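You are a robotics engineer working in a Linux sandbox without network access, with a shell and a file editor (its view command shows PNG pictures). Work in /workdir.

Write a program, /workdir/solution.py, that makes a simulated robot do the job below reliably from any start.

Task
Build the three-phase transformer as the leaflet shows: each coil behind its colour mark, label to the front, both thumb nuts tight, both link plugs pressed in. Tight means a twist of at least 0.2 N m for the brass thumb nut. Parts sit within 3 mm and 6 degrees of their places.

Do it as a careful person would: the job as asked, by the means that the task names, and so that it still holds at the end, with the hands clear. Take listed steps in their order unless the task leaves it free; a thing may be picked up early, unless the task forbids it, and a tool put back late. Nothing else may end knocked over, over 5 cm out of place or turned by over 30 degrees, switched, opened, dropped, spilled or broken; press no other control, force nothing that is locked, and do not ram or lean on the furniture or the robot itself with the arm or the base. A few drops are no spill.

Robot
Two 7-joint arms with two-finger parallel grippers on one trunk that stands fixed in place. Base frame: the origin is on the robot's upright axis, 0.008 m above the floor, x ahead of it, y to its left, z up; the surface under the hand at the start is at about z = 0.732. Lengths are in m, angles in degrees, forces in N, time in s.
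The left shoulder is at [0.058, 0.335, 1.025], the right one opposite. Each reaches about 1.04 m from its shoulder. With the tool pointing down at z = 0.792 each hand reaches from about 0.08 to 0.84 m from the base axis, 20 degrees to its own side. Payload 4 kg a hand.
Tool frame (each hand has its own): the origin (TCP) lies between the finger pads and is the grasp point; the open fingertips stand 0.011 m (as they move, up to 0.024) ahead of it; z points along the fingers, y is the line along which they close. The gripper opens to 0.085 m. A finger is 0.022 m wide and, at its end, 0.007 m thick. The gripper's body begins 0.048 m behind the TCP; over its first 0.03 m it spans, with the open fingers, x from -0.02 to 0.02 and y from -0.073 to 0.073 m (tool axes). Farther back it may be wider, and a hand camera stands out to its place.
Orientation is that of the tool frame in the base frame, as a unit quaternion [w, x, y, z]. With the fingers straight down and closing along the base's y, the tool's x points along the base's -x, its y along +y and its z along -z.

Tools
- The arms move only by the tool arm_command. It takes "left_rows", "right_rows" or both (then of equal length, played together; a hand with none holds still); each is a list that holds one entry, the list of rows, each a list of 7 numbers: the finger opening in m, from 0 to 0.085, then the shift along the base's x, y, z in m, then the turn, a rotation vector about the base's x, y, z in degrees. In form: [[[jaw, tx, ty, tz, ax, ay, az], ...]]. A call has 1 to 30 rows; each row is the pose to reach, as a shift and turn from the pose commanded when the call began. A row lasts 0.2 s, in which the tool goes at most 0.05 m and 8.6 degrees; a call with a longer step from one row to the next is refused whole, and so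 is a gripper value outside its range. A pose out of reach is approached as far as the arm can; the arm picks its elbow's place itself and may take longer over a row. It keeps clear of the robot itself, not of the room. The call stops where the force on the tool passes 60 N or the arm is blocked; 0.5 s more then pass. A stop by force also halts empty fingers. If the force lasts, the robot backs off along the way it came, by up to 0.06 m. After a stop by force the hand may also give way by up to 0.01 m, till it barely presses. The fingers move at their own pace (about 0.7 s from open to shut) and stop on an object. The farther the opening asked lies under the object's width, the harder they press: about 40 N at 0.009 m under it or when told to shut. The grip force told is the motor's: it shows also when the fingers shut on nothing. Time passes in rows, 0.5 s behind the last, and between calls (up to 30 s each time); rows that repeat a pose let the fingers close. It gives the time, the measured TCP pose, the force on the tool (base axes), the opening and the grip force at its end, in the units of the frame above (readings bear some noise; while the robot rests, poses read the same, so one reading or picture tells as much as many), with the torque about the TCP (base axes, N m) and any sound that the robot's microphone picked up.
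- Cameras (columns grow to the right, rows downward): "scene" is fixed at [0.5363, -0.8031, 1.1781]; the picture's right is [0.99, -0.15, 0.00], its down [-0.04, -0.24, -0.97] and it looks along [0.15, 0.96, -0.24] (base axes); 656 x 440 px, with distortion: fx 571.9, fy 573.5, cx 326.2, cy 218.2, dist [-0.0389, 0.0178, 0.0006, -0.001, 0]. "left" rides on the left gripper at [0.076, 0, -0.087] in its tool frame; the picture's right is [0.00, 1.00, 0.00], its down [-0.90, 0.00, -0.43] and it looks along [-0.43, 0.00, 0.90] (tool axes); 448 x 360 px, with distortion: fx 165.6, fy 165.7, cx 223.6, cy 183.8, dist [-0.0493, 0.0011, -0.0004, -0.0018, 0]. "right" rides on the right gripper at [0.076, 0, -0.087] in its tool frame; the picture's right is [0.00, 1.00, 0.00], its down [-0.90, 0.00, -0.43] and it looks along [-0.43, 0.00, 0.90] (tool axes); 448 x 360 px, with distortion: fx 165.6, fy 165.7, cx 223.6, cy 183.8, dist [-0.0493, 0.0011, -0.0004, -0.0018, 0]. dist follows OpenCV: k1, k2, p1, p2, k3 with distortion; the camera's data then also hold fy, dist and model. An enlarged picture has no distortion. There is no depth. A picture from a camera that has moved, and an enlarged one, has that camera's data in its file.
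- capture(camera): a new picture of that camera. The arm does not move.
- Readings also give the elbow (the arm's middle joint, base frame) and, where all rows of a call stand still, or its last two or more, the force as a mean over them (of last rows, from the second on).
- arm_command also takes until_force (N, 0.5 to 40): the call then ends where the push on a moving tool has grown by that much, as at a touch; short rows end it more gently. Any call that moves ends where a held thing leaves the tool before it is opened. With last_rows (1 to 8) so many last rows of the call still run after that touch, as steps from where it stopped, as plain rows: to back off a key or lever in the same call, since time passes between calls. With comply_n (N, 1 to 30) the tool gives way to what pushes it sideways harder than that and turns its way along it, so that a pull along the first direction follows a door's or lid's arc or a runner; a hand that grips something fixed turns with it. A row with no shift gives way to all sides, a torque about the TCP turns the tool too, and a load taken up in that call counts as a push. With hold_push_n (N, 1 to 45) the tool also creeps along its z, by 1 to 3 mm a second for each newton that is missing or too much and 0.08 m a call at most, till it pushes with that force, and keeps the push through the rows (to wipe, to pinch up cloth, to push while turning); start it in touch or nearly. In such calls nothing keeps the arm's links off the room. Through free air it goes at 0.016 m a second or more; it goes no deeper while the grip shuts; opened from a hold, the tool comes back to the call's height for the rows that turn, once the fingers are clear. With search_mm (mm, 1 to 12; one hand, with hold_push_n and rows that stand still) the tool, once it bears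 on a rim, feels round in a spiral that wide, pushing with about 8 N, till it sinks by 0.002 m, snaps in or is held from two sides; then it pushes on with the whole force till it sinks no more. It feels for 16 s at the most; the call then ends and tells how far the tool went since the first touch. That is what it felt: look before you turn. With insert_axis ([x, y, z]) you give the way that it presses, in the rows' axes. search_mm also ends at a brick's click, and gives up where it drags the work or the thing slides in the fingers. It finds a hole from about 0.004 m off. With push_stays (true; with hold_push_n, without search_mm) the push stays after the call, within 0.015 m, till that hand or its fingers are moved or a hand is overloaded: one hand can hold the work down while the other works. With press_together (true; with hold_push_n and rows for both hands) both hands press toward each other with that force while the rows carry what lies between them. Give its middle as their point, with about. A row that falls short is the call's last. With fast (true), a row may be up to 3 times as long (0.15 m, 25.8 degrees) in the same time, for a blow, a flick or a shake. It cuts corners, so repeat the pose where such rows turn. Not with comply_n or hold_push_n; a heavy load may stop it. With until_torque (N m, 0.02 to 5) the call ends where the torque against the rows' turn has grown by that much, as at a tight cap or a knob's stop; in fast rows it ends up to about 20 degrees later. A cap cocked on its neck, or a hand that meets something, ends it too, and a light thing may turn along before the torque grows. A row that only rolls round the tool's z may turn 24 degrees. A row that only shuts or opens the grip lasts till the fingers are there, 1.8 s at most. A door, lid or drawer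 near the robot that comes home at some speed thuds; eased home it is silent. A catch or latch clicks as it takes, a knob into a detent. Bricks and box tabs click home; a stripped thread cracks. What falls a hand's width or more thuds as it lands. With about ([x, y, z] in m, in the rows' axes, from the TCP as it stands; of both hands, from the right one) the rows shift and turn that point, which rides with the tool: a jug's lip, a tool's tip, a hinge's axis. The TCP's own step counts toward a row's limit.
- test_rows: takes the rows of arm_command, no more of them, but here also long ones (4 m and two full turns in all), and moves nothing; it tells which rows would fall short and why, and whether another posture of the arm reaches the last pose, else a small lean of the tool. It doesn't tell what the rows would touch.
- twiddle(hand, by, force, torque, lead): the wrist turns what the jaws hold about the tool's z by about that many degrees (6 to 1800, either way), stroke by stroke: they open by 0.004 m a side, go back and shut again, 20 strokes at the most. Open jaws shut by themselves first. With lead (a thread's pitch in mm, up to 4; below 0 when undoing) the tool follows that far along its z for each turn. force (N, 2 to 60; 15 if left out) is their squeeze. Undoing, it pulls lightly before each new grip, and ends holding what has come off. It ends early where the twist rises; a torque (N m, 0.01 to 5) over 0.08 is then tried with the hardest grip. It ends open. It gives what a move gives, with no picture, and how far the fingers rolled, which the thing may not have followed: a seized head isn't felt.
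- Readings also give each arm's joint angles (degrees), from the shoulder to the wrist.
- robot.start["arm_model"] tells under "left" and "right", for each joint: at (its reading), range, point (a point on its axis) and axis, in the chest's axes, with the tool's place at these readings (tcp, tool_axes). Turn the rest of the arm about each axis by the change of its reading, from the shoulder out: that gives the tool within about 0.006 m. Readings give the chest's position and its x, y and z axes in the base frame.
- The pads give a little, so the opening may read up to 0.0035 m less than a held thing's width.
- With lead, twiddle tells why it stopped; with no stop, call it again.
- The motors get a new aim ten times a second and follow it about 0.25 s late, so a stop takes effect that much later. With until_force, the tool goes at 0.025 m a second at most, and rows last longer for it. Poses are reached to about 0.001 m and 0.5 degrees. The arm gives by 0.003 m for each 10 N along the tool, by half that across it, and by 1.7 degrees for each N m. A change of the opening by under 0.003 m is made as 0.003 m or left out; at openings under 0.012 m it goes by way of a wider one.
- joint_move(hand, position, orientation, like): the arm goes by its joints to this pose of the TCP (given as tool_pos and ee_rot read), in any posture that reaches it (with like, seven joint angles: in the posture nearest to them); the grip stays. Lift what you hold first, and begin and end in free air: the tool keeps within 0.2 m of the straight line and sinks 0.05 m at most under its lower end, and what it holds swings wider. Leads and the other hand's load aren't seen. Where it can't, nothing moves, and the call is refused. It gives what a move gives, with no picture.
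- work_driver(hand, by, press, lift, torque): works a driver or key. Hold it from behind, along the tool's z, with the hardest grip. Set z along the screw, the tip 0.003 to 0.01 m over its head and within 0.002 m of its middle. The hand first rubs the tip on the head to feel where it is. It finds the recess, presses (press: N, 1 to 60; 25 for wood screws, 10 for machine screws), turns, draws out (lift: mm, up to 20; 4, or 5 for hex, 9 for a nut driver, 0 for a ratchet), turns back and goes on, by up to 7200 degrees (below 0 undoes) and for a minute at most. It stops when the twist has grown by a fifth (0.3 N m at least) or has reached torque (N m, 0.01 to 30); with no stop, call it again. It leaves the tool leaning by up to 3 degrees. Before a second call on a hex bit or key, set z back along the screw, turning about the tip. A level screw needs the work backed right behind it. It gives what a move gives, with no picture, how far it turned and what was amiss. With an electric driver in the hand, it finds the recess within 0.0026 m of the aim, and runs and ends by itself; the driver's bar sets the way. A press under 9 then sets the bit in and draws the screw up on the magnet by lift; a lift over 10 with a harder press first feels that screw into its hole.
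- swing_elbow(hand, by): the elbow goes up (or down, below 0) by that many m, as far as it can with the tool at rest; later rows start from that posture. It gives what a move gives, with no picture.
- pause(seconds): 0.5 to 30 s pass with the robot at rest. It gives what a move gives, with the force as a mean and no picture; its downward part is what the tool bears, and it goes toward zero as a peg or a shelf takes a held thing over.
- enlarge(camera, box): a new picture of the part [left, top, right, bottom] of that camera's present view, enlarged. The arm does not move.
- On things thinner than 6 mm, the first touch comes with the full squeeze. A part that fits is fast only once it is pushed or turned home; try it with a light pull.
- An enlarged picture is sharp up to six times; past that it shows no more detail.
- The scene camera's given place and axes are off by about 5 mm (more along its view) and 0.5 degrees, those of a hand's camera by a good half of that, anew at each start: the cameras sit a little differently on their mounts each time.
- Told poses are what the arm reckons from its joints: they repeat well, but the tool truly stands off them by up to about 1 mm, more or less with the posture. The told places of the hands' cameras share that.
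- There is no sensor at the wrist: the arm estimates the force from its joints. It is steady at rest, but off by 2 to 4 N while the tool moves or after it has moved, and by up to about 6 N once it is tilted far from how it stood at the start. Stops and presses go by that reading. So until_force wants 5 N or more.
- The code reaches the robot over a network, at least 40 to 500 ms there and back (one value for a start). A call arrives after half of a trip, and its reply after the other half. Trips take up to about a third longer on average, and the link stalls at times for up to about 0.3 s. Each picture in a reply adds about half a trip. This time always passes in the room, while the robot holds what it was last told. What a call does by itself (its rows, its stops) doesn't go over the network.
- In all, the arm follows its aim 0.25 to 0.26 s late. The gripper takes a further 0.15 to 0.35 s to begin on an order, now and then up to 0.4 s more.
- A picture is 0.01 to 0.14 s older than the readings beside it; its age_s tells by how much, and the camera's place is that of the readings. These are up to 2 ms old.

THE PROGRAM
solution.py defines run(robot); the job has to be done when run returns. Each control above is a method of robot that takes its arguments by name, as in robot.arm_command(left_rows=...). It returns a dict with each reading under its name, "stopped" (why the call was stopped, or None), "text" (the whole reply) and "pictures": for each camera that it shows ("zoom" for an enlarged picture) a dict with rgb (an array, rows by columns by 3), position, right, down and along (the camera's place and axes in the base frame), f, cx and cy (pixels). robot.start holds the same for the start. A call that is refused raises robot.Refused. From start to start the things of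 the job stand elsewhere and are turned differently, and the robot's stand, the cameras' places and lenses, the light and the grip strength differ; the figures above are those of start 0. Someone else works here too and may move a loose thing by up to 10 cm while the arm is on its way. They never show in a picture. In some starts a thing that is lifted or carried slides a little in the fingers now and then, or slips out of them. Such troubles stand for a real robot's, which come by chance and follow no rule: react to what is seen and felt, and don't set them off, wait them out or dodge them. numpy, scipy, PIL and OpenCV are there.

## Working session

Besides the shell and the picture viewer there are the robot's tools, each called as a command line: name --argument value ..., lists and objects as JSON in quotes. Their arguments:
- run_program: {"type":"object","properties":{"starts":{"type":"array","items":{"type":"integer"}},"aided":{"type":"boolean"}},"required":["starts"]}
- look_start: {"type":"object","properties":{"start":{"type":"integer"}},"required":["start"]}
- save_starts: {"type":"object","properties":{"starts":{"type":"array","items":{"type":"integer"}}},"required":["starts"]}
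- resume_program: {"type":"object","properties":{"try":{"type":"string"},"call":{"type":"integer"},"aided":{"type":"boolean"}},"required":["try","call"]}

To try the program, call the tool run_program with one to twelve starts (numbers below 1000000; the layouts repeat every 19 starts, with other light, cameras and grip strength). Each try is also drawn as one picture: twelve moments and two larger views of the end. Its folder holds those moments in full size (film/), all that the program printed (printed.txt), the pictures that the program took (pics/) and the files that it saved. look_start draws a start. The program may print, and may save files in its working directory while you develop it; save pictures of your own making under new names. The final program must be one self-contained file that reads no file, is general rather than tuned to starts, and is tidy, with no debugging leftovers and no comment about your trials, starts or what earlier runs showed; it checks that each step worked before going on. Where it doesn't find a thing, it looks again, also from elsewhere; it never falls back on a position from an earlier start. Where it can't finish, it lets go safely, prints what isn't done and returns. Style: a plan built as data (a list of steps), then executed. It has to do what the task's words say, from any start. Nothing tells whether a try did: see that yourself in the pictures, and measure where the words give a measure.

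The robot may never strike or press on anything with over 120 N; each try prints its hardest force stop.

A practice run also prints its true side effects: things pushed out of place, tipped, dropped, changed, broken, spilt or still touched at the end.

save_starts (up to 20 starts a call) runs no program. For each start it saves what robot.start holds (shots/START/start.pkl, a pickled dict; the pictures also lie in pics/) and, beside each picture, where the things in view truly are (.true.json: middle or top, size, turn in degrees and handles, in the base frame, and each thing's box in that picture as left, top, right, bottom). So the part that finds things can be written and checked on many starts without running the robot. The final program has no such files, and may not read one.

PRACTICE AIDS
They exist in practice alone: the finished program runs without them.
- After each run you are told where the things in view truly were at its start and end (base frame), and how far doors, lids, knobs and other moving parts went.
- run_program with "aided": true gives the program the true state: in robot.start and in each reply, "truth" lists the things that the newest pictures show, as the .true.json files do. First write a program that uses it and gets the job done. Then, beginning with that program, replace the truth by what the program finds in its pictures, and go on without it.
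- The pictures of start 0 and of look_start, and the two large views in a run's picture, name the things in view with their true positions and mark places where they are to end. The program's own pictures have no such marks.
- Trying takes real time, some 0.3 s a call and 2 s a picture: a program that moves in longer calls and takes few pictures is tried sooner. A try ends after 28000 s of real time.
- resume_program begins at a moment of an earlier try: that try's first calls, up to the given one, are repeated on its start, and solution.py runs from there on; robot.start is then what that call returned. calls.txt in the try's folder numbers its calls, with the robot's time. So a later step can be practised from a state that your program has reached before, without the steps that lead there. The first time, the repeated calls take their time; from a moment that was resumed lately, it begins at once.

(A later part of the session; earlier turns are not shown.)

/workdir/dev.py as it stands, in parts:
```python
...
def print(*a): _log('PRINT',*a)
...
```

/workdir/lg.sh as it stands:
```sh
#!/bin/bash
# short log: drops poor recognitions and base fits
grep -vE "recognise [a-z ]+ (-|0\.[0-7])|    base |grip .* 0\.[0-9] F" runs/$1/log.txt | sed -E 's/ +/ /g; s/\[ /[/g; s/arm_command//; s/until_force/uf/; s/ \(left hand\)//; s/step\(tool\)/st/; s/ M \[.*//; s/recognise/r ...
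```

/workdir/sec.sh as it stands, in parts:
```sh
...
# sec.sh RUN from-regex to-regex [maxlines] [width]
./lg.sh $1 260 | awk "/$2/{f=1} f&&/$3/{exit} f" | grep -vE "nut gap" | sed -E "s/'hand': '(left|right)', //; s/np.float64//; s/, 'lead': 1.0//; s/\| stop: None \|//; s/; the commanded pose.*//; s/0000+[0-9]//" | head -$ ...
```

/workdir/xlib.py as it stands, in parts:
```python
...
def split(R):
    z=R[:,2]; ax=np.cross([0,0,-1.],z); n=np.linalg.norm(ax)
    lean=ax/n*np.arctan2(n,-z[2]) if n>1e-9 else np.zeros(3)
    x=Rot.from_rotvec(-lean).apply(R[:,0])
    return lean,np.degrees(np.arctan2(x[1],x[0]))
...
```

run_program --starts '[7,17,0,14,10,8,12,5,15,3]' --aided true

```text
start 7: the program ran to its end; ended at 1295 s after 416 calls; force stops 0; side effects: none; picture: runs/019_start7/film.png
truly, at the start (base frame, m): yellow coil middle [0.587, 0.477, 0.77], turned -91.0 degrees; green coil middle [0.721, 0.458, 0.77], turned -67.0 degrees; red coil middle [0.432, 0.358, 0.77], turned -94.0 degrees; iron yoke middle [0.746, 0.562, 0.756], turned -168.0 degrees; clamp bar middle [0.707, 0.229, 0.752], turned 99.0 degrees; brass thumb nut middle [0.661, 0.105, 0.752], turned -104.0 degrees; link plug middle [0.532, 0.072, 0.771], turned -85.0 degrees; brass thumb nut middle [0.742, 0.088, 0.752], turned -97.0 degrees; link plug middle [0.611, 0.073, 0.755], turned 1.0 degrees; green terminal block middle [0.532, -0.041, 0.759], turned -79.0 degrees; orange plug-in relay middle [0.538, -0.107, 0.765], turned -91.0 degrees; blue plug-in relay middle [0.543, -0.171, 0.765], turned -77.0 degrees; transformer base middle [0.566, 0.261, 0.812], turned -85.0 degrees; orange terminal block middle [0.604, -0.035, 0.759], turned -92.0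 degrees; blue plug-in relay middle [0.609, -0.101, 0.765], turned -80.0 degrees; orange plug-in relay middle [0.615, -0.164, 0.765], turned -95.0 degrees
truly, at the end (base frame, m): yellow coil middle [0.581, 0.325, 0.808], turned -85.0 degrees; green coil middle [0.586, 0.263, 0.808], turned -85.0 degrees; red coil middle [0.591, 0.201, 0.808], turned -85.0 degrees; iron yoke middle [0.586, 0.262, 0.85], turned 95.0 degrees; clamp bar middle [0.585, 0.263, 0.86], turned 95.0 degrees; brass thumb nut middle [0.577, 0.359, 0.875], turned 133.0 degrees; link plug middle [0.513, 0.283, 0.781], turned 95.0 degrees; brass thumb nut middle [0.594, 0.166, 0.875], turned 104.0 degrees; link plug middle [0.518, 0.229, 0.781], turned 95.0 degrees; transformer base middle [0.566, 0.261, 0.812], turned -85.0 degrees; green practice plug middle [0.098, 0.686, 0.75], turned 5.0 degrees
[416 p158 t1295] PRINT The transformer is built. | setbacks 2 real 1604

start 17: the program ran to its end; ended at 1274 s after 371 calls; force stops 0; side effects: none; picture: runs/019_start17/film.png
truly, at the start (base frame, m): yellow coil middle [0.749, 0.332, 0.776], turned 164.0 degrees; green coil middle [0.86, 0.212, 0.776], turned -60.0 degrees; red coil middle [0.601, 0.32, 0.776], turned -144.0 degrees; iron yoke middle [0.731, 0.442, 0.762], turned 0.0 degrees; clamp bar middle [0.835, 0.021, 0.757], turned -99.0 degrees; brass thumb nut middle [0.723, -0.044, 0.758], turned -105.0 degrees; link plug middle [0.602, -0.045, 0.776], turned -101.0 degrees; brass thumb nut middle [0.746, -0.122, 0.758], turned -74.0 degrees; link plug middle [0.651, -0.055, 0.776], turned -101.0 degrees; green terminal block middle [0.572, -0.155, 0.765], turned -95.0 degrees; orange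 plug-in relay middle [0.559, -0.22, 0.77], turned -107.0 degrees; orange terminal block middle [0.642, -0.168, 0.765], turned -108.0 degrees; blue plug-in relay middle [0.63, -0.233, 0.77], turned -96.0 degrees; blue plug-in relay middle [0.548, -0.282, 0.77], turned -93.0 degrees; fuse cartridge middle [0.714, -0.183, 0.775], turned -101.0 degrees; orange plug-in relay middle [0.618, -0.296, 0.77], turned -111.0 degrees
truly, at the end (base frame, m): yellow coil middle [0.716, 0.185, 0.814], turned -101.0 degrees; green coil middle [0.705, 0.124, 0.814], turned -100.0 degrees; red coil middle [0.694, 0.063, 0.814], turned -101.0 degrees; iron yoke middle [0.706, 0.124, 0.856], turned -101.0 degrees; clamp bar middle [0.706, 0.124, 0.865], turned -101.0 degrees; brass thumb nut middle [0.723, 0.219, 0.881], turned -154.0 degrees; link plug middle [0.641, 0.163, 0.786], turned 79.0 degrees; brass thumb nut middle [0.687, 0.028, 0.881], turned 115.0 degrees; link plug middle [0.631, 0.11, 0.786], turned -101.0 degrees; green practice plug middle [0.349, 0.663, 0.756], turned -11.0 degrees; blue plug-in relay middle [0.548, -0.282, 0.77], turned -93.0 degrees; orange plug-in relay middle [0.618, -0.296, 0.77], turned -111.0 degrees; orange plug-in relay middle [0.559, -0.22, 0.77], turned -107.0 degrees
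[371 p142 t1274] PRINT The transformer is built. | setbacks 1 real 1609

start 0: the program ran to its end; ended at 1140 s after 376 calls; force stops 0; side effects: none; picture: runs/019_start0/film.png
truly, at the start (base frame, m): yellow coil middle [0.697, 0.554, 0.758], turned -66.0 degrees; green coil middle [0.857, 0.495, 0.758], turned -74.0 degrees; red coil middle [0.524, 0.407, 0.758], turned -92.0 degrees; iron yoke middle [0.635, 0.615, 0.744], turned 14.0 degrees; clamp bar middle [0.696, 0.732, 0.74], turned -168.0 degrees; brass thumb nut middle [0.834, 0.241, 0.74], turned -91.0 degrees; link plug middle [0.714, 0.174, 0.747], turned 113.0 degrees; brass thumb nut middle [0.796, 0.143, 0.74], turned -116.0 degrees; link plug middle [0.744, 0.187, 0.759], turned -78.0 degrees; green terminal block middle [0.709, 0.064, 0.747], turned -72.0 degrees; green practice plug middle [0.189, 0.733, 0.739], turned 12.0 degrees; orange plug-in relay middle [0.723, 0.0, 0.753], turned -84.0 degrees
truly, at the end (base frame, m): yellow coil middle [0.711, 0.433, 0.796], turned -78.0 degrees; green coil middle [0.725, 0.372, 0.796], turned -78.0 degrees; red coil middle [0.738, 0.312, 0.796], turned -78.0 degrees; iron yoke middle [0.726, 0.372, 0.838], turned -78.0 degrees; clamp bar middle [0.725, 0.372, 0.848], turned 102.0 degrees; brass thumb nut middle [0.705, 0.467, 0.863], turned 146.0 degrees; link plug middle [0.662, 0.331, 0.769], turned 102.0 degrees; brass thumb nut middle [0.745, 0.278, 0.863], turned 120.0 degrees; link plug middle [0.651, 0.384, 0.769], turned -78.0 degrees; green practice plug middle [0.189, 0.733, 0.739], turned 12.0 degrees
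[376 p143 t1140] PRINT The transformer is built. | setbacks 1 real 1438

start 14: the program ran to its end; ended at 1214 s after 358 calls; force stops 0; side effects: none; picture: runs/019_start14/film.png
truly, at the start (base frame, m): yellow coil middle [0.671, 0.582, 0.758], turned -75.0 degrees; green coil middle [0.744, 0.604, 0.758], turned -158.0 degrees; red coil middle [0.548, 0.532, 0.758], turned 12.0 degrees; iron yoke middle [0.67, 0.754, 0.744], turned -31.0 degrees; clamp bar middle [0.833, 0.459, 0.739], turned 110.0 degrees; brass thumb nut middle [0.81, 0.302, 0.74], turned -132.0 degrees; link plug middle [0.682, 0.176, 0.746], turned 69.0 degrees; brass thumb nut middle [0.825, 0.191, 0.74], turned -71.0 degrees; link plug middle [0.715, 0.199, 0.758], turned -80.0 degrees; transformer base middle [0.685, 0.382, 0.799], turned -80.0 degrees
truly, at the end (base frame, m): yellow coil middle [0.695, 0.446, 0.796], turned -81.0 degrees; green coil middle [0.705, 0.385, 0.796], turned -81.0 degrees; red coil middle [0.715, 0.324, 0.796], turned -80.0 degrees; iron yoke middle [0.704, 0.385, 0.838], turned -81.0 degrees; clamp bar middle [0.705, 0.386, 0.847], turned 100.0 degrees; brass thumb nut middle [0.688, 0.481, 0.863], turned 38.0 degrees; link plug middle [0.64, 0.347, 0.768], turned 100.0 degrees; brass thumb nut middle [0.72, 0.289, 0.863], turned 106.0 degrees; link plug middle [0.631, 0.4, 0.768], turned -80.0 degrees
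[358 p142 t1214] PRINT The transformer is built. | setbacks 0 real 1464

start 10: the program ran to its end; ended at 1222 s after 360 calls; force stops 0; side effects: none; picture: runs/019_start10/film.png
truly, at the start (base frame, m): yellow coil middle [0.76, 0.231, 0.776], turned -94.0 degrees; green coil middle [0.843, 0.172, 0.776], turned -106.0 degrees; red coil middle [0.522, 0.184, 0.776], turned -102.0 degrees; iron yoke middle [0.508, 0.043, 0.762], turned 113.0 degrees; clamp bar middle [0.834, 0.011, 0.757], turned -120.0 degrees; brass thumb nut middle [0.714, -0.1, 0.758], turned 178.0 degrees; link plug middle [0.589, -0.093, 0.776], turned -104.0 degrees; brass thumb nut middle [0.753, -0.148, 0.758], turned -76.0 degrees; link plug middle [0.672, -0.115, 0.758], turned -100.0 degrees; orange plug-in relay middle [0.536, -0.264, 0.77], turned -110.0 degrees; green terminal block middle [0.552, -0.2, 0.765], turned -98.0 degrees; blue plug-in relay middle [0.521, -0.327, 0.77], turned -96.0 degrees; blue plug-in relay middle [0.606, -0.282, 0.77], turned -99.0 degrees; orange terminal block middle [0.622, -0.218, 0.765], turned -111.0 degrees; orange plug-in relay middle [0.591, -0.344, 0.77], turned -114.0 degrees; fuse cartridge middle [0.692, -0.237, 0.775], turned -104.0 degrees
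truly, at the end (base frame, m): yellow coil middle [0.716, 0.131, 0.814], turned -104.0 degrees; green coil middle [0.7, 0.071, 0.814], turned -104.0 degrees; red coil middle [0.686, 0.01, 0.814], turned -104.0 degrees; iron yoke middle [0.701, 0.07, 0.856], turned 76.0 degrees; clamp bar middle [0.702, 0.07, 0.865], turned -104.0 degrees; brass thumb nut middle [0.678, -0.024, 0.881], turned -145.0 degrees; link plug middle [0.639, 0.113, 0.787], turned 76.0 degrees; brass thumb nut middle [0.724, 0.164, 0.881], turned -156.0 degrees; link plug middle [0.627, 0.061, 0.787], turned 76.0 degrees; green practice plug middle [0.376, 0.628, 0.756], turned -14.0 degrees; blue plug-in relay middle [0.521, -0.327, 0.77], turned -96.0 degrees; orange plug-in relay middle [0.591, -0.344, 0.77], turned -114.0 degrees; orange plug-in relay middle [0.536, -0.264, 0.77], turned -110.0 degrees; blue plug-in relay middle [0.606, -0.282, 0.77], turned -99.0 degrees; fuse cartridge middle [0.662, -0.361, 0.775], turned -104.0 degrees
[360 p136 t1222] PRINT The transformer is built. | setbacks 0 real 1530

start 8: the program ran to its end; ended at 1122 s after 337 calls; force stops 0; side effects: none; picture: runs/019_start8/film.png
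truly, at the start (base frame, m): yellow coil middle [0.602, 0.557, 0.761], turned -79.0 degrees; green coil middle [0.744, 0.531, 0.761], turned -71.0 degrees; red coil middle [0.515, 0.518, 0.761], turned -102.0 degrees; iron yoke middle [0.443, 0.657, 0.747], turned 159.0 degrees; clamp bar middle [0.719, 0.365, 0.742], turned 93.0 degrees; brass thumb nut middle [0.741, 0.199, 0.743], turned -116.0 degrees; link plug middle [0.584, 0.144, 0.761], turned -80.0 degrees; brass thumb nut middle [0.815, 0.175, 0.743], turned -47.0 degrees; link plug middle [0.633, 0.153, 0.761], turned -80.0 degrees; green terminal block middle [0.594, 0.031, 0.75], turned -74.0 degrees; orange plug-in relay middle [0.606, -0.034, 0.755], turned -86.0 degrees; blue plug-in relay middle [0.617, -0.097, 0.755], turned -72.0 degrees; orange terminal block middle [0.665, 0.044, 0.75], turned -87.0 degrees; blue plug-in relay middle [0.677, -0.021, 0.755], turned -75.0 degrees; transformer base middle [0.601, 0.335, 0.802], turned -80.0 degrees; orange plug-in relay middle [0.688, -0.084, 0.755], turned -90.0 degrees
truly, at the end (base frame, m): yellow coil middle [0.61, 0.4, 0.799], turned -80.0 degrees; green coil middle [0.62, 0.338, 0.799], turned -80.0 degrees; red coil middle [0.631, 0.278, 0.799], turned -80.0 degrees; iron yoke middle [0.622, 0.338, 0.841], turned 100.0 degrees; clamp bar middle [0.621, 0.339, 0.85], turned 100.0 degrees; brass thumb nut middle [0.604, 0.434, 0.866], turned 14.0 degrees; link plug middle [0.547, 0.352, 0.772], turned 100.0 degrees; brass thumb nut middle [0.638, 0.243, 0.866], turned 113.0 degrees; link plug middle [0.557, 0.299, 0.772], turned -80.0 degrees; transformer base middle [0.601, 0.335, 0.802], turned -80.0 degrees
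[337 p128 t1122] PRINT The transformer is built. | setbacks 0 real 1359

start 12: the program ran to its end; ended at 1150 s after 327 calls; force stops 0; side effects: none; picture: runs/019_start12/film.png
truly, at the start (base frame, m): yellow coil middle [0.631, 0.465, 0.758], turned -72.0 degrees; green coil middle [0.769, 0.428, 0.758], turned -27.0 degrees; red coil middle [0.513, 0.473, 0.758], turned -71.0 degrees; iron yoke middle [0.605, 0.586, 0.744], turned -146.0 degrees; clamp bar middle [0.819, 0.225, 0.739], turned -63.0 degrees; brass thumb nut middle [0.701, 0.106, 0.74], turned -86.0 degrees; link plug middle [0.6, 0.112, 0.758], turned -83.0 degrees; brass thumb nut middle [0.765, 0.075, 0.74], turned 153.0 degrees; link plug middle [0.649, 0.118, 0.758], turned -83.0 degrees; transformer base middle [0.628, 0.302, 0.799], turned -83.0 degrees
truly, at the end (base frame, m): yellow coil middle [0.641, 0.366, 0.796], turned -83.0 degrees; green coil middle [0.648, 0.305, 0.796], turned -83.0 degrees; red coil middle [0.654, 0.242, 0.796], turned -83.0 degrees; iron yoke middle [0.649, 0.304, 0.838], turned 96.0 degrees; clamp bar middle [0.649, 0.305, 0.847], turned -83.0 degrees; brass thumb nut middle [0.636, 0.4, 0.863], turned 152.0 degrees; link plug middle [0.575, 0.322, 0.769], turned 97.0 degrees; brass thumb nut middle [0.659, 0.208, 0.863], turned 19.0 degrees; link plug middle [0.581, 0.269, 0.77], turned -83.0 degrees; green practice plug middle [0.147, 0.713, 0.738], turned 7.0 degrees; transformer base middle [0.628, 0.302, 0.799], turned -83.0 degrees
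[327 p129 t1150] PRINT The transformer is built. | setbacks 1 real 1452

start 5: the program ran to its end; ended at 1257 s after 384 calls; force stops 0; side effects: none; picture: runs/019_start5/film.png
truly, at the start (base frame, m): yellow coil middle [0.648, 0.367, 0.772], turned -102.0 degrees; green coil middle [0.764, 0.365, 0.772], turned -118.0 degrees; red coil middle [0.421, 0.316, 0.772], turned -52.0 degrees; iron yoke middle [0.788, 0.461, 0.758], turned -152.0 degrees; clamp bar middle [0.712, 0.201, 0.754], turned -92.0 degrees; brass thumb nut middle [0.686, 0.057, 0.754], turned -96.0 degrees; link plug middle [0.529, -0.013, 0.773], turned -92.0 degrees; brass thumb nut middle [0.684, -0.012, 0.754], turned -98.0 degrees; link plug middle [0.606, -0.008, 0.759], turned 54.0 degrees; green terminal block middle [0.515, -0.125, 0.761], turned -86.0 degrees; orange plug-in relay middle [0.512, -0.191, 0.767], turned -98.0 degrees; orange terminal block middle [0.587, -0.128, 0.761], turned -99.0 degrees; blue plug-in relay middle [0.51, -0.255, 0.767], turned -84.0 degrees; blue plug-in relay middle [0.584, -0.194, 0.767], turned -87.0 degrees; transformer base middle [0.587, 0.17, 0.814], turned -92.0 degrees; fuse cartridge middle [0.66, -0.133, 0.771], turned -92.0 degrees
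truly, at the end (base frame, m): yellow coil middle [0.609, 0.232, 0.81], turned -91.0 degrees; green coil middle [0.607, 0.169, 0.81], turned -93.0 degrees; red coil middle [0.604, 0.108, 0.81], turned -92.0 degrees; iron yoke middle [0.607, 0.168, 0.852], turned 87.0 degrees; clamp bar middle [0.607, 0.169, 0.862], turned -93.0 degrees; brass thumb nut middle [0.603, 0.072, 0.877], turned 72.0 degrees; link plug middle [0.536, 0.145, 0.784], turned 88.0 degrees; brass thumb nut middle [0.611, 0.266, 0.877], turned 166.0 degrees; link plug middle [0.538, 0.199, 0.784], turned 88.0 degrees; green practice plug middle [0.176, 0.651, 0.753], turned -2.0 degrees; blue plug-in relay middle [0.51, -0.255, 0.767], turned -84.0 degrees; orange plug-in relay middle [0.582, -0.258, 0.767], turned -102.0 degrees; orange plug-in relay middle [0.512, -0.191, 0.767], turned -98.0 degrees
[384 p153 t1257] PRINT The transformer is built. | setbacks 0 real 1540

start 15: the program ran to its end; ended at 1352 s after 390 calls; force stops 0; side effects: none; picture: runs/019_start15/film.png
truly, at the start (base frame, m): yellow coil middle [0.642, 0.484, 0.764], turned -72.0 degrees; green coil middle [0.782, 0.437, 0.764], turned -77.0 degrees; red coil middle [0.546, 0.469, 0.764], turned -20.0 degrees; iron yoke middle [0.443, 0.37, 0.75], turned 65.0 degrees; clamp bar middle [0.768, 0.227, 0.745], turned 85.0 degrees; brass thumb nut middle [0.674, 0.04, 0.746], turned 133.0 degrees; link plug middle [0.471, 0.104, 0.744], turned 26.0 degrees; brass thumb nut middle [0.757, 0.072, 0.746], turned -89.0 degrees; link plug middle [0.615, 0.063, 0.764], turned -89.0 degrees; transformer base middle [0.613, 0.248, 0.805], turned -89.0 degrees; blue plug-in relay middle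 [0.558, -0.181, 0.758], turned -81.0 degrees
truly, at the end (base frame, m): yellow coil middle [0.633, 0.31, 0.802], turned -89.0 degrees; green coil middle [0.633, 0.248, 0.802], turned -89.0 degrees; red coil middle [0.635, 0.186, 0.802], turned -89.0 degrees; iron yoke middle [0.634, 0.247, 0.844], turned -89.0 degrees; clamp bar middle [0.635, 0.248, 0.853], turned 91.0 degrees; brass thumb nut middle [0.633, 0.345, 0.869], turned -69.0 degrees; link plug middle [0.564, 0.22, 0.774], turned 91.0 degrees; brass thumb nut middle [0.634, 0.151, 0.869], turned 89.0 degrees; link plug middle [0.563, 0.274, 0.774], turned -89.0 degrees; green practice plug middle [0.18, 0.708, 0.744], turned 1.0 degrees
[390 p152 t1352] PRINT The transformer is built. | setbacks 5 real 1787

start 3: the program ran to its end; ended at 1099 s after 339 calls; force stops 0; side effects: none; picture: runs/019_start3/film.png
truly, at the start (base frame, m): yellow coil middle [0.68, 0.32, 0.766], turned -101.0 degrees; green coil middle [0.639, 0.484, 0.766], turned 3.0 degrees; red coil middle [0.549, 0.434, 0.766], turned -65.0 degrees; iron yoke middle [0.512, 0.597, 0.752], turned -158.0 degrees; clamp bar middle [0.752, 0.317, 0.748], turned -90.0 degrees; brass thumb nut middle [0.685, 0.175, 0.748], turned -46.0 degrees; link plug middle [0.505, 0.029, 0.767], turned -89.0 degrees; brass thumb nut middle [0.7, 0.037, 0.748], turned -115.0 degrees; link plug middle [0.555, 0.03, 0.767], turned -89.0 degrees; green terminal block middle [0.497, -0.084, 0.755], turned -83.0 degrees; orange plug-in relay middle [0.498, -0.15, 0.761], turned -95.0 degrees; orange terminal block middle [0.569, -0.083, 0.755], turned -96.0 degrees; blue plug-in relay middle [0.499, -0.214, 0.761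], turned -81.0 degrees; blue plug-in relay middle [0.57, -0.149, 0.761], turned -84.0 degrees; transformer base middle [0.552, 0.215, 0.808], turned -89.0 degrees; fuse cartridge middle [0.642, -0.084, 0.765], turned -89.0 degrees
truly, at the end (base frame, m): yellow coil middle [0.571, 0.277, 0.804], turned -89.0 degrees; green coil middle [0.571, 0.215, 0.804], turned -90.0 degrees; red coil middle [0.574, 0.153, 0.804], turned -89.0 degrees; iron yoke middle [0.573, 0.214, 0.846], turned 91.0 degrees; clamp bar middle [0.573, 0.215, 0.856], turned -89.0 degrees; brass thumb nut middle [0.57, 0.312, 0.871], turned -139.0 degrees; link plug middle [0.502, 0.241, 0.777], turned 91.0 degrees; brass thumb nut middle [0.573, 0.118, 0.871], turned 61.0 degrees; link plug middle [0.503, 0.187, 0.777], turned -89.0 degrees; green practice plug middle [0.116, 0.673, 0.747], turned 1.0 degrees; blue plug-in relay middle [0.499, -0.214, 0.761], turned -81.0 degrees
[339 p131 t1099] PRINT The transformer is built. | setbacks 0 real 1430
```

View /workdir/runs/019_start0/film.png

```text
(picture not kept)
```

```bash
cd /workdir && grep "Could not" runs/019_*/log.txt | cut -c1-200; ./lg.sh 019_start0 260 | awk '/run the left/{f=1} f&&/holder/{exit} f' | grep -E "=====|twiddle|TEXT|gap" | sed -E "s/'hand': '(left|right)', //; s/np.float64//; s/\| stop: None \|//" | cut -c1-230; ls tmp | head -50
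```

```text
runs/019_start0/log.txt:[145 p60 t282] PRINT Could not put the clamp bar over the yoke: the fingers missed the clamp bar
runs/019_start12/log.txt:[31 p15 t69] PRINT Could not put the yellow coil on its limb: the yellow coil has moved
runs/019_start15/log.txt:[101 p45 t209] PRINT Could not lay the yoke on the limbs: the iron yoke has moved
runs/019_start15/log.txt:[158 p69 t315] PRINT Could not put the left thumb nut on its stud: there is no way to take the thumb nut
runs/019_start15/log.txt:[164 p71 t353] PRINT Could not put the left thumb nut on its stud: there is no way to take the thumb nut
runs/019_start15/log.txt:[170 p73 t388] PRINT Could not put the left thumb nut on its stud: there is no way to take the thumb nut
runs/019_start15/log.txt:[229 p97 t711] PRINT Could not run the left thumb nut down: the thumb nut doesn't run down
runs/019_start17/log.txt:[65 p27 t144] PRINT Could not put the green coil on its limb: a move ended early (stopped in row 3 (left hand): the held thing left the tool; the commanded pose is now the mea
runs/019_start7/log.txt:[78 p30 t162] PRINT Could not put the green coil on its limb: a move ended early (stopped in row 5 (left hand): the held thing left the tool; the commanded pose is now the meas
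runs/019_start7/log.txt:[243 p99 t631] PRINT Could not put the right thumb nut on its stud: the fingers missed the thumb nut
[195 p80 t381] ===== run the left nut down
[199 p81 t390] nut gap 6.1
[201 p82 t393] nut gap 6.2
[202 p82 t453] twiddle {'by': 720.0, 'lead': 1.0}  {'fingers rolled': 720.0, 'strokes': 6} [704.9 466.8 887.2] F [-0.9, 0.9, 0.2]
[204 p83 t455] nut gap 4.3
[205 p83 t515] twiddle {'by': 720.0, 'lead': 1.0}  {'fingers rolled': 720.0, 'strokes': 6} [705.2 467.3 886.8] F [-1.0, 0.5, -1.0]
[207 p84 t518] nut gap 2.4
[208 p84 t552] twiddle {'by': 412.74683970416953, 'lead': 1.0}  {'fingers rolled': 413.0, 'strokes': 4} [705.4 466.9 884.9] F [-0.9, 1.3, 0.1]
[210 p85 t555] nut gap 1.2
[212 p85 t558] ===== put the right nut on its stud
[232 p94 t616] sink 8 gap -0.6 [-1.4 0.7 0.6]
[235 p95 t619] ===== run the right nut down
[238 p96 t628] nut gap 6.2
[240 p97 t630] nut gap 6.4
[241 p97 t690] twiddle {'by': 720.0, 'lead': 1.0}  {'fingers rolled': 720.0, 'strokes': 6} [745.8 277.3 887.3] F [-0.2, -0.1, 0.0]
[243 p98 t692] nut gap 4.5
[244 p98 t753] twiddle {'by': 720.0, 'lead': 1.0}  {'fingers rolled': 720.0, 'strokes': 6} [745.9 277.4 886.7] F [-1.2, 0.4, -0.6]
[246 p99 t755] nut gap 2.5
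[247 p99 t790] twiddle {'by': 439.6440473166647, 'lead': 1.0}  {'fingers rolled': 440.0, 'strokes': 4} [745.8 277. 885.4] F [-0.2, 1.5, -0.2]
[249 p100 t792] nut gap 1.2
[251 p100 t795] ===== tighten the right nut
[254 p101 t802] nut gap 0.8
[256 p102 t804] nut gap 0.9
[257 p102 t836] twiddle {'by': 720, 'lead': 1.0, 'torque': 0.4} | stop: the twist at the wrist rose to the torque asked for | {'fingers rolled': 310.0, 'strokes': 4} [745.9 277.4 884.4] F [-2.1, 0.1, -0.7]
[257 p102 t836] TEXT ['fingers rolled: 310.0', 'strokes: 4', 'stopped: the twist at the wrist rose to the torque asked for']
[259 p103 t838] nut gap 0.2
[261 p103 t841] ===== tighten the left nut
[265 p104 t850] nut gap 0.8
[267 p105 t852] nut gap 1.1
[268 p105 t892] twiddle {'by': 720, 'lead': 1.0, 'torque': 0.4} | stop: the twist at the wrist rose to the torque asked for | {'fingers rolled': 274.0, 'strokes': 5} [705.1 466.9 884.4] F [-0.7, 1.6, -0.1]
[268 p105 t892] TEXT ['fingers rolled: 274.0', 'strokes: 5', 'stopped: the twist at the wrist rose to the torque asked for']
[270 p106 t894] nut gap 0.1
[272 p106 t897] ===== make sure that the right nut is still tight
[275 p107 t904] nut gap -0.1
[277 p108 t906] nut gap 0.3
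[278 p108 t918] twiddle {'by': 720, 'lead': 1.0, 'torque': 0.4} | stop: the twist at the wrist rose to the torque asked for | {'fingers rolled': 2.0, 'strokes': 2} [745.2 277.5 885.2] F [-0.9, 0.6, 0.5]
[278 p108 t918] TEXT ['fingers rolled: 2.0', 'strokes: 2', 'stopped: the twist at the wrist rose to the torque asked for']
[280 p109 t921] nut gap 0.4
a.png
b.png
cal13.npy
cols.npy
d_bar.png
d_coil.png
d_nut.png
d_plug.png
d_yoke.png
e.py
feat.pkl
sheet0.png
sheet1.png
sheet2.png
sheet3.png
view0.py
```

```bash
cd /workdir && ./lg.sh 019_start15 260 | awk '/put the left nut/{f=1} f&&/holder/{exit} f' | sed -E "s/'hand': '(left|right)', //; s/np.float64//; s/\| stop: None \|//; s/, 'lead': 1.0//" | grep -v TEXT | cut -c1-200 | head -110
```

```text
[150 p65 t296] ===== put the left nut on its stud
[158 p69 t315] rec nut 1.37 col 0.51 err [-0.1 0.2 0.3] dyaw -112 tilt 0/0
[158 p69 t315] rec nut 0.91 col 0.00 err [-0.1 0.3 -0. ] dyaw 128 tilt 0/0
[158 p69 t315] leg NONE
[158 p69 t315] PRINT Could not put the left nut on its stud: there is no way to take the thumb nut
[164 p71 t353] rec nut 0.97 col 0.00 err [-0.3 0.2 0.9] dyaw -73 tilt 0/0
[164 p71 t353] leg NONE
[164 p71 t353] PRINT Could not put the left nut on its stud: there is no way to take the thumb nut
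[170 p73 t388] rec nut 0.94 col 0.00 err [-0.2 0.1 0.9] dyaw -70 tilt 0/0
[170 p73 t388] leg NONE
[170 p73 t388] PRINT Could not put the left nut on its stud: there is no way to take the thumb nut
[176 p75 t422] rec nut 0.87 col 0.54 err [-64.4 18.3 24.8] dyaw -45 tilt 112/0
[188 p81 t462] survey
[192 p83 t470] rec nut 1.33 col 0.51 err [-0.1 0.1 0.4] dyaw 39 tilt 0/0
[192 p83 t470] rec nut 0.87 col -0.00 err [0.2 0.2 0.7] dyaw 136 tilt 2/0
[192 p83 t470] leg left last tips [-0. -0. 4.5] w 0.026000000000000002 | pick lean 0 roll -13 tipped 0 | put lean 0 roll 120 5.3s
[194 p84 t504] fol nut 1.78 col 1.00 st [-0.1 0.2 0.4 0.1 0.2 0. ] err [-0.3 -0. -0. ] dyaw 39 tilt 0/0
[197 p84 t512] grip 14.0 -> 25.5 46.6 F [-0.4 -1.3 -0.7]
[202 p86 t521] fol nut 1.61 col 0.74 st [0.2 -0. -0.1 0. 0.2 -0. ] err [-0.5 -0.1 0.3] dyaw 40 tilt 0/0
[204 p87 t526]  {'uf': 15}  [632.1 344.8 905.2] F [1.3, -0.3, -2.2]
[206 p89 t526] fol nut 1.59 col 0.72 st [-0. -0. 0. 0.1 -0. -0. ] err [-1.1 -0.3 1. ] dyaw 40 tilt 0/0
[208 p90 t530]  {'uf': 15}  [632.1 344.9 906.5] F [1.8, -0.3, -2.0]
[209 p90 t532]  {'uf': 8} | stop: row 5: TOUCH | [631.9 345.2 895.7] F [-0.7, -1.0, 0.8]
[209 p90 t532] sink 8 gap -0.2 [-0.7 -1. 0.8]
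[212 p91 t536] fol nut 1.82 col 0.99 st [0.1 -0.1 -0.3 -0.1 -0. 0. ] err [-1.3 0.3 0.5] dyaw 40 tilt 0/0
[212 p91 t536] sits True [-0. -0.1 0.5 0.1 -0. 60.1]
[212 p91 t536] ===== run the left nut down
[214 p92 t542] fol nut 1.73 col 0.93 st [-0.1 0. 0.6 0.1 0.2 -0. ] err [-1.3 0.2 -0.1] dyaw 69 tilt 0/0
[214 p92 t542] sits True [0. -0.2 -0.1 0.2 -0.1 89.4]
[215 p92 t545] nut gap 5.9
[216 p93 t545] fol nut 1.74 col 0.92 st [0.2 0.1 -0.1 0. 0.3 -0. ] err [-1.1 0.2 0. ] dyaw 69 tilt 0/0
[216 p93 t545] sits True [0.1 0.1 -0. 0.2 -0.2 89.4]
[217 p93 t547] nut gap 6.0
[218 p93 t598] twiddle {'by': 720.0}  {'fingers rolled': 720.0, 'strokes': 5} [631.6 345.3 893. ] F [0.7, -0.6, -0.7]
[219 p94 t598] fol nut 1.77 col 0.94 st [-0.1 0.1 0.2 -0.1 0.4 -0. ] err [-1. 0.2 -0.2] dyaw 71 tilt 0/0
[219 p94 t598] sits True [-0. 0.1 -2.2 -0.2 0.4 89.4]
[220 p94 t600] nut gap 3.8
[221 p94 t659] twiddle {'by': 720.0}  {'fingers rolled': 720.0, 'strokes': 5} [632.1 345.3 891.3] F [-0.3, -1.8, 0.3]
[222 p95 t659] fol nut 1.78 col 0.93 st [-0.1 -0.1 -0.5 -0.2 0.4 -0. ] err [-0.9 0.2 0.3] dyaw 73 tilt 0/0
[222 p95 t659] sits True [0.1 0.1 -3.7 -0.2 0.5 89.4]
[223 p95 t661] nut gap 2.3
[224 p95 t694] twiddle {'by': 348.45604485590883}  {'fingers rolled': 348.0, 'strokes': 3} [632. 345.4 890.7] F [1.2, -1.4, -1.2]
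[225 p96 t694] fol nut 1.70 col 0.87 st [-0.1 0.2 0.5 -0.2 0.4 0. ] err [-1. 0.5 -0.2] dyaw 62 tilt 0/0
[225 p96 t694] sits True [-0.2 0.1 -5.2 -0.3 0.4 89.4]
[226 p96 t696] nut gap 0.8
[227 p96 t709] twiddle {'by': -188.1341351890003, 'lead': -1.0}  {'fingers rolled': -188.0, 'strokes': 2} [631.6 345.4 890. ] F [1.2, -1.1, 1.3]
[228 p97 t709] fol nut 1.83 col 0.99 st [-0. 0.4 -0.2 0.3 0.5 0. ] err [-0.9 0.1 0.6] dyaw -126 tilt 1/0
[228 p97 t709] sits True [0.1 0.3 -4.5 0.7 0.1 89.4]
[229 p97 t711] nut gap 1.5
[229 p97 t711] PRINT Could not run the left nut down: the thumb nut doesn't run down
[233 p98 t717] fol nut 1.62 col 0.82 st [-0.6 -0.1 0.3 0.1 0.2 -0. ] err [-1.4 0.3 0.3] dyaw -126 tilt 0/0
[233 p98 t717] sits True [-0. -0.3 -4.7 0.2 -0.1 89.4]
[234 p98 t720] nut gap 1.3
[235 p99 t720] fol nut 1.71 col 0.87 st [0.3 0.2 -0.1 0.1 0.3 0. ] err [-1.1 0.1 0.4] dyaw -126 tilt 0/0
[235 p99 t720] sits True [0.1 0.1 -4.6 0.3 -0.2 89.4]
[236 p99 t722] nut gap 1.4
[238 p99 t726] ===== put the right nut on its stud
[242 p101 t733] rec nut 0.80 col 0.60 err [-286.5 31.9 4.1] dyaw -50 tilt 90/0
[246 p103 t745] rec nut 1.32 col 0.54 err [-0.4 0.1 0.5] dyaw 2 tilt 0/0
[246 p103 t745] leg left last tips [0.4 0.7 4.6] w 0.026000000000000002 | pick lean 7 roll -6 tipped 0 | put lean 8 roll -102 6.6s
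[248 p104 t767] fol nut 1.83 col 0.98 st [-0.4 0.1 0.6 0. 0.2 0. ] err [-0.7 0.1 -0.2] dyaw 2 tilt 0/0
[251 p104 t775] grip 14.0 -> 26.0 46.8 F [0.2 -1.1 0.2]
[255 p106 t782] fol nut 1.78 col 0.92 st [0.1 0.1 0.4 -0.1 -0. -0. ] err [-0.2 0.1 0. ] dyaw 1 tilt 0/0
[257 p107 t787]  {'uf': 15}  [634.8 154. 905.2] F [1.8, -1.6, -1.1]
[259 p109 t787] fol nut 1.78 col 0.93 st [0.2 0. -0.2 -0.2 0.4 -0. ] err [-0.4 0.5 -0.2] dyaw 1 tilt 1/0
[261 p110 t792]  {'uf': 15}  [635.2 153.7 906.1] F [1.5, -0.6, -2.3]
[262 p110 t793]  {'uf': 8} | stop: row 5: TOUCH | [635.1 153.6 895.4] F [1.1, -2.3, 0.4]
[262 p110 t793] sink 8 gap -0.3 [1.1 -2.3 0.4]
[265 p111 t797] fol nut 1.82 col 0.97 st [-0.3 -0. 0.2 0.4 0.2 -1.1] err [-0. 0.5 -0.4] dyaw 3 tilt 0/0
[265 p111 t797] sits True [-0.2 0.1 -0.4 0.3 -0.2 -89.1]
[265 p111 t797] ===== run the right nut down
[267 p112 t803] fol nut 1.76 col 0.94 st [-0. -0.1 -0.4 -0.4 0.3 1.3] err [-0. 0.6 0. ] dyaw 180 tilt 1/0
[267 p112 t803] sits True [-0.2 0.1 -0. -0.2 -0.5 88.1]
[268 p112 t806] nut gap 6.0
[269 p113 t806] fol nut 1.77 col 0.93 st [0.1 -0. 0.2 -0. 0.5 -0. ] err [0.1 0.5 -0.2] dyaw -179 tilt 0/0
[269 p113 t806] sits True [-0.2 0.3 -0.2 0.2 -0.5 89.4]
[270 p113 t808] nut gap 5.8
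[271 p113 t859] twiddle {'by': 720.0}  {'fingers rolled': 720.0, 'strokes': 5} [633.4 151.6 892.7] F [0.2, -0.3, -1.5]
[272 p114 t859] fol nut 1.76 col 0.93 st [0.3 -0.2 -0.3 0.1 0.5 0. ] err [-0.2 0.3 0.2] dyaw -179 tilt 0/0
[272 p114 t859] sits True [-0. -0.1 -1.9 -0.3 0.4 89.4]
[273 p114 t861] nut gap 4.1
[274 p114 t921] twiddle {'by': 720.0}  {'fingers rolled': 720.0, 'strokes': 5} [634.4 151.2 891. ] F [0.9, -1.0, 0.2]
[275 p115 t921] fol nut 1.77 col 0.94 st [-0.3 0.2 0.2 0.1 0.3 0.6] err [0.1 0.5 -0. ] dyaw -179 tilt 0/0
[275 p115 t921] sits True [-0.2 0.2 -4.1 -0.2 0.2 88.8]
[276 p115 t923] nut gap 1.9
[277 p115 t953] twiddle {'by': 221.82574349957468}  {'fingers rolled': 222.0, 'strokes': 3} [634. 151.3 889.7] F [1.0, -1.6, -1.9]
[278 p116 t953] fol nut 1.76 col 0.95 st [-0.1 -0. -0.1 -0.1 0.4 -0. ] err [0. 0.5 0.5] dyaw 44 tilt 0/0
[278 p116 t953] sits True [-0.2 0.2 -4.6 -0.2 -0.4 89.4]
[279 p116 t955] nut gap 1.4
[281 p116 t959] ===== tighten the right nut
[283 p117 t962] fol nut 1.67 col 0.85 st [-0.4 -0. 0.5 -0.2 0.3 0. ] err [-0.3 0.6 -0.1] dyaw 44 tilt 0/0
[283 p117 t962] sits True [-0.3 -0.1 -5.1 0. -0.4 89.4]
[284 p117 t965] nut gap 0.9
[285 p118 t965] fol nut 1.74 col 0.91 st [0.1 -0. -0.3 -0.1 0.4 0. ] err [-0.2 0.5 0.3] dyaw 44 tilt 0/0
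[285 p118 t965] sits True [-0.2 -0. -4.8 0.1 -0.5 89.4]
[286 p118 t968] nut gap 1.2
[287 p118 t1024] twiddle {'by': 720, 'torque': 0.4} | stop: the twist at the wrist rose to the torque asked for | {'fingers rolled': 579.0, 'strokes': 6} [633.5 151.5 890.4] F [2.1, -0.9, -0.2]
[288 p119 t1024] fol nut 1.72 col 0.89 st [0.1 -0. 0.1 -0.1 0.3 1. ] err [-0.1 0.5 -0.4] dyaw -90 tilt 0/0
[288 p119 t1024] sits True [-0.2 0.1 -6.5 -0. -0.3 88.4]
[289 p119 t1026] nut gap -0.5
[291 p119 t1030] ===== tighten the left nut
[293 p120 t1033] fol nut 1.61 col 0.81 st [-0. -0. 0. -0. 0.2 0. ] err [-1.1 0.2 0.4] dyaw -126 tilt 0/0
[293 p120 t1033] sits True [0.1 0.1 -4.6 0.1 -0.1 89.4]
[294 p120 t1036] nut gap 1.4
[295 p121 t1036] fol nut 1.71 col 0.88 st [-0.2 -0.2 -0.2 0.1 0.3 -0. ] err [-1.2 0.4 0.6] dyaw -126 tilt 0/0
[295 p121 t1036] sits True [-0.1 -0. -4.4 0.4 -0.1 89.4]
[296 p121 t1038] nut gap 1.6
[297 p121 t1098] twiddle {'by': 720, 'torque': 0.4}  {'fingers rolled': 550.0, 'strokes': 8} [632.8 345.2 889.1] F [1.1, -1.2, 1.3]
[298 p122 t1098] fol nut 1.75 col 0.93 st [-0.6 0.1 0.1 -0.2 0.1 -0.8] err [-0.5 0.4 -0. ] dyaw 70 tilt 0/0
[298 p122 t1098] sits True [-0.1 0.6 -6. 0.1 0.3 90.2]
```

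```bash
cd /workdir && for s in 15 7 17 14 10 8 12 5 3; do echo "-- $s"; grep -E "twiddle.*torque'" runs/019_start$s/log.txt | sed -E "s/'hand': '(left|right)', /\1 /; s/'by': 720, 'lead': 1.0, 'torque': 0.4//; s/the twist at the wrist rose to the torque asked for/TQ/; s/\} \[.*//; s/twiddle//; s/fingers rolled/r/" | tr '\n' ' '; echo; done; grep -n -A3 "^\[297 " runs/019_start15/log.txt | cut -c1-300 | head; grep -n "^ *29[6-9]\|^ *30[0-2]" runs/019_start15/calls.txt | cut -c1-400
```

```text
-- 15
[287 p118 t1024]    {left } | stop: TQ | {'r': 579.0, 'strokes': 6 [297 p121 t1098]    {left } | stop: None | {'r': 550.0, 'strokes': 8 [300 p122 t1123]    {left } | stop: TQ | {'r': 17.0, 'strokes': 2 [310 p125 t1166]    {left } | stop: TQ | {'r': 180.0, 'strokes': 4 
-- 7
[290 p116 t910]    {left } | stop: TQ | {'r': 511.0, 'strokes': 5 [301 p119 t968]    {left } | stop: TQ | {'r': 340.0, 'strokes': 5 [312 p122 t1059]    {left } | stop: TQ | {'r': 552.0, 'strokes': 8 
-- 17
[269 p107 t910]    {left } | stop: TQ | {'r': 584.0, 'strokes': 6 [279 p110 t1011]    {left } | stop: TQ | {'r': 549.0, 'strokes': 10 [289 p113 t1075]    {left } | stop: TQ | {'r': 229.0, 'strokes': 7 
-- 14
[239 p102 t797]    {left } | stop: None | {'r': 720.0, 'strokes': 6 [242 p103 t827]    {left } | stop: TQ | {'r': 170.0, 'strokes': 4 [252 p106 t910]    {left } | stop: None | {'r': 412.0, 'strokes': 8 [255 p107 t926]    {left } | stop: TQ | {'r': 29.0, 'strokes': 2 [265 p110 t980]    {left } | stop: TQ | {'r': 183.0, 'strokes': 5 
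-- 10
[263 p104 t899]    {right } | stop: None | {'r': 720.0, 'strokes': 6 [266 p105 t930]    {right } | stop: TQ | {'r': 172.0, 'strokes': 4 [277 p108 t1014]    {left } | stop: TQ | {'r': 368.0, 'strokes': 7 [288 p111 t1048]    {right } | stop: TQ | {'r': 2.0, 'strokes': 2 
-- 8
[245 p98 t810]    {left } | stop: None | {'r': 720.0, 'strokes': 5 [248 p99 t841]    {left } | stop: TQ | {'r': 84.0, 'strokes': 3 [258 p102 t920]    {left } | stop: TQ | {'r': 368.0, 'strokes': 7 [268 p105 t948]    {left } | stop: TQ | {'r': 12.0, 'strokes': 2 
-- 12
[238 p99 t874]    {left } | stop: TQ | {'r': 578.0, 'strokes': 6 [248 p102 t950]    {left } | stop: None | {'r': 536.0, 'strokes': 7 [251 p103 t965]    {left } | stop: TQ | {'r': 1.0, 'strokes': 2 [261 p106 t996]    {left } | stop: TQ | {'r': 11.0, 'strokes': 2 
-- 5
[229 p95 t820]    {left } | stop: TQ | {'r': 373.0, 'strokes': 5 [239 p98 t910]    {left } | stop: TQ | {'r': 561.0, 'strokes': 9 [249 p101 t938]    {left } | stop: TQ | {'r': 1.0, 'strokes': 2 
-- 3
[251 p102 t824]    {left } | stop: TQ | {'r': 530.0, 'strokes': 6 [262 p105 t917]    {left } | stop: TQ | {'r': 570.0, 'strokes': 9 [272 p108 t958]    {left } | stop: TQ | {'r': 203.0, 'strokes': 4 
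235:[297 p121 t1098]   twiddle {'hand': 'left', 'by': 720, 'lead': 1.0, 'torque': 0.4} | stop: None | {'fingers rolled': 550.0, 'strokes': 8} [632.8 345.2 889.1] F [1.1, -1.2, 1.3] M [0.2, 0.09, -0.11] w 0.0387 0.2
236-[298 p122 t1098] follow thumb nut 1.75 col 0.93 step(tool) [-0.6  0.1  0.1 -0.2  0.1 -0.8] at [632.5 345.4 869. ] err [-0.5  0.4 -0. ] dyaw 70 tilt 0/0
237-[298 p122 t1098] sits True [-0.1  0.6 -6.   0.1  0.3 90.2]
238-[299 p122 t1101] nut gap -0.0
296:296 1038.1 s arm_command
297:297 1098.2 s twiddle
298:298 1098.4 s enlarge
299:299 1100.6 s arm_command
300:300 1122.8 s twiddle
301:301 1123.0 s enlarge
302:302 1125.2 s arm_command
```

```bash
cd /workdir && cat > tq.py <<'E'
import re,sys,glob
for f in sorted(glob.glob(f'runs/{sys.argv[1]}/log.txt')):
    print('--',f); last=None; pend=None; on=False
    for l in open(f):
        if '=====' in l:
            on='tight' in l; side=re.search('left|right',l); side=side and side.group(0)
        if not on: continue
        m=re.search(r'follow thumb nut.* at \[(.*?)\] err \[(.*?)\] dyaw (\S+)',l)
        if m:
            z=float(m.group(1).split()[2])-float(m.group(2).split()[2]); cur=(float(m.group(3)),z)
            if pend: print(f'   {side:5s} rolled {pend[0]:4.0f} strokes {pend[1]} {pend[2]:4s} nut turned {(cur[0]-last[0])%360:4.0f} (mod 360) z {last[1]:.0f}->{cur[1]:.0f}'); pend=None
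            last=cur
        m=re.search(r"twiddle.*'fingers rolled': (\S+), 'strokes': (\d+)",l)
        if m: pend=(float(m.group(1)),m.group(2),'TQ' if 'torque asked' in l else re.search(r'stop: (.*?) \|',l).group(1))
E
python3 tq.py '019_*'
```

```text
-- runs/019_start0/log.txt
   right rolled  310 strokes 4 TQ   nut turned  343 (mod 360) z 864->863
   left  rolled  274 strokes 5 TQ   nut turned  306 (mod 360) z 864->863
   right rolled    2 strokes 2 TQ   nut turned    0 (mod 360) z 863->863
-- runs/019_start10/log.txt
   right rolled  720 strokes 6 None nut turned    1 (mod 360) z 883->881
   right rolled  172 strokes 4 TQ   nut turned   78 (mod 360) z 881->881
   left  rolled  368 strokes 7 TQ   nut turned  358 (mod 360) z 882->881
   right rolled    2 strokes 2 TQ   nut turned    0 (mod 360) z 881->881
-- runs/019_start12/log.txt
   right rolled  578 strokes 6 TQ   nut turned  224 (mod 360) z 864->863
   left  rolled  536 strokes 7 None nut turned  171 (mod 360) z 864->863
   left  rolled    1 strokes 2 TQ   nut turned  357 (mod 360) z 863->863
   right rolled   11 strokes 2 TQ   nut turned    0 (mod 360) z 863->863
-- runs/019_start14/log.txt
   right rolled  720 strokes 6 None nut turned    2 (mod 360) z 865->863
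   right rolled  170 strokes 4 TQ   nut turned   90 (mod 360) z 863->862
   left  rolled  412 strokes 8 None nut turned  103 (mod 360) z 864->863
   left  rolled   29 strokes 2 TQ   nut turned  356 (mod 360) z 863->863
   right rolled  183 strokes 5 TQ   nut turned    3 (mod 360) z 863->863
-- runs/019_start15/log.txt
   right rolled  579 strokes 6 TQ   nut turned  226 (mod 360) z 870->869
   left  rolled  550 strokes 8 None nut turned  196 (mod 360) z 870->869
   left  rolled   17 strokes 2 TQ   nut turned  359 (mod 360) z 869->869
   right rolled  180 strokes 4 TQ   nut turned    0 (mod 360) z 869->869
-- runs/019_start17/log.txt
   right rolled  584 strokes 6 TQ   nut turned  234 (mod 360) z 882->880
   left  rolled  549 strokes 10 TQ   nut turned  305 (mod 360) z 883->881
   right rolled  229 strokes 7 TQ   nut turned    2 (mod 360) z 881->881
-- runs/019_start3/log.txt
   right rolled  530 strokes 6 TQ   nut turned  214 (mod 360) z 873->871
   left  rolled  570 strokes 9 TQ   nut turned  164 (mod 360) z 873->871
   right rolled  203 strokes 4 TQ   nut turned    0 (mod 360) z 871->871
-- runs/019_start5/log.txt
   right rolled  373 strokes 5 TQ   nut turned   29 (mod 360) z 878->877
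   left  rolled  561 strokes 9 TQ   nut turned  107 (mod 360) z 879->877
   right rolled    1 strokes 2 TQ   nut turned    1 (mod 360) z 877->877
-- runs/019_start7/log.txt
   right rolled  511 strokes 5 TQ   nut turned  168 (mod 360) z 876->875
   left  rolled  340 strokes 5 TQ   nut turned   23 (mod 360) z 876->875
   right rolled  552 strokes 8 TQ   nut turned    3 (mod 360) z 875->875
-- runs/019_start8/log.txt
   right rolled  720 strokes 5 None nut turned    1 (mod 360) z 868->866
   right rolled   84 strokes 3 TQ   nut turned   83 (mod 360) z 866->866
   left  rolled  368 strokes 7 TQ   nut turned   99 (mod 360) z 867->866
   right rolled   12 strokes 2 TQ   nut turned    1 (mod 360) z 866->866
```

```bash
cd /workdir && sed -n '250,256p' runs/019_start12/calls.txt; cat > t_torque.py <<'E'
import numpy as np
def run(robot):
    def nut():
        r=robot.capture(camera='left'); p=np.array(r['left_tool_pos']) if 'left_tool_pos' in r else here
        return min((t for t in r['truth'] if 'nut' in t['name']),key=lambda t:np.linalg.norm(np.array(t['centre'])-p))['yaw']
    here=np.array(robot.start['left_tool_pos'])
    print('yaw',nut())
    r=robot.arm_command(left_rows=[[[0.010,0,0,0,0,0,0]]*6]); print('grip',r['left_grip_width'],r['left_grip_force'],r['left_moment'],nut())
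    total=0
    for step in [-0.6]*5+[0.6]*10+[2]*6:
        r=robot.arm_command(left_rows=[[[0.010,0,0,0,0,0,step]]*4]); total+=step
        print(f"{total:5.1f} Mz {r['left_moment'][2]:.2f} yaw {nut()}")
E
cp t_torque.py solution.py
```

```text
250 953.3 s arm_command
251 965.4 s twiddle
252 965.7 s enlarge
253 968.4 s arm_command
254 970.2 s arm_command
255 972.0 s arm_command
256 977.3 s arm_command
```

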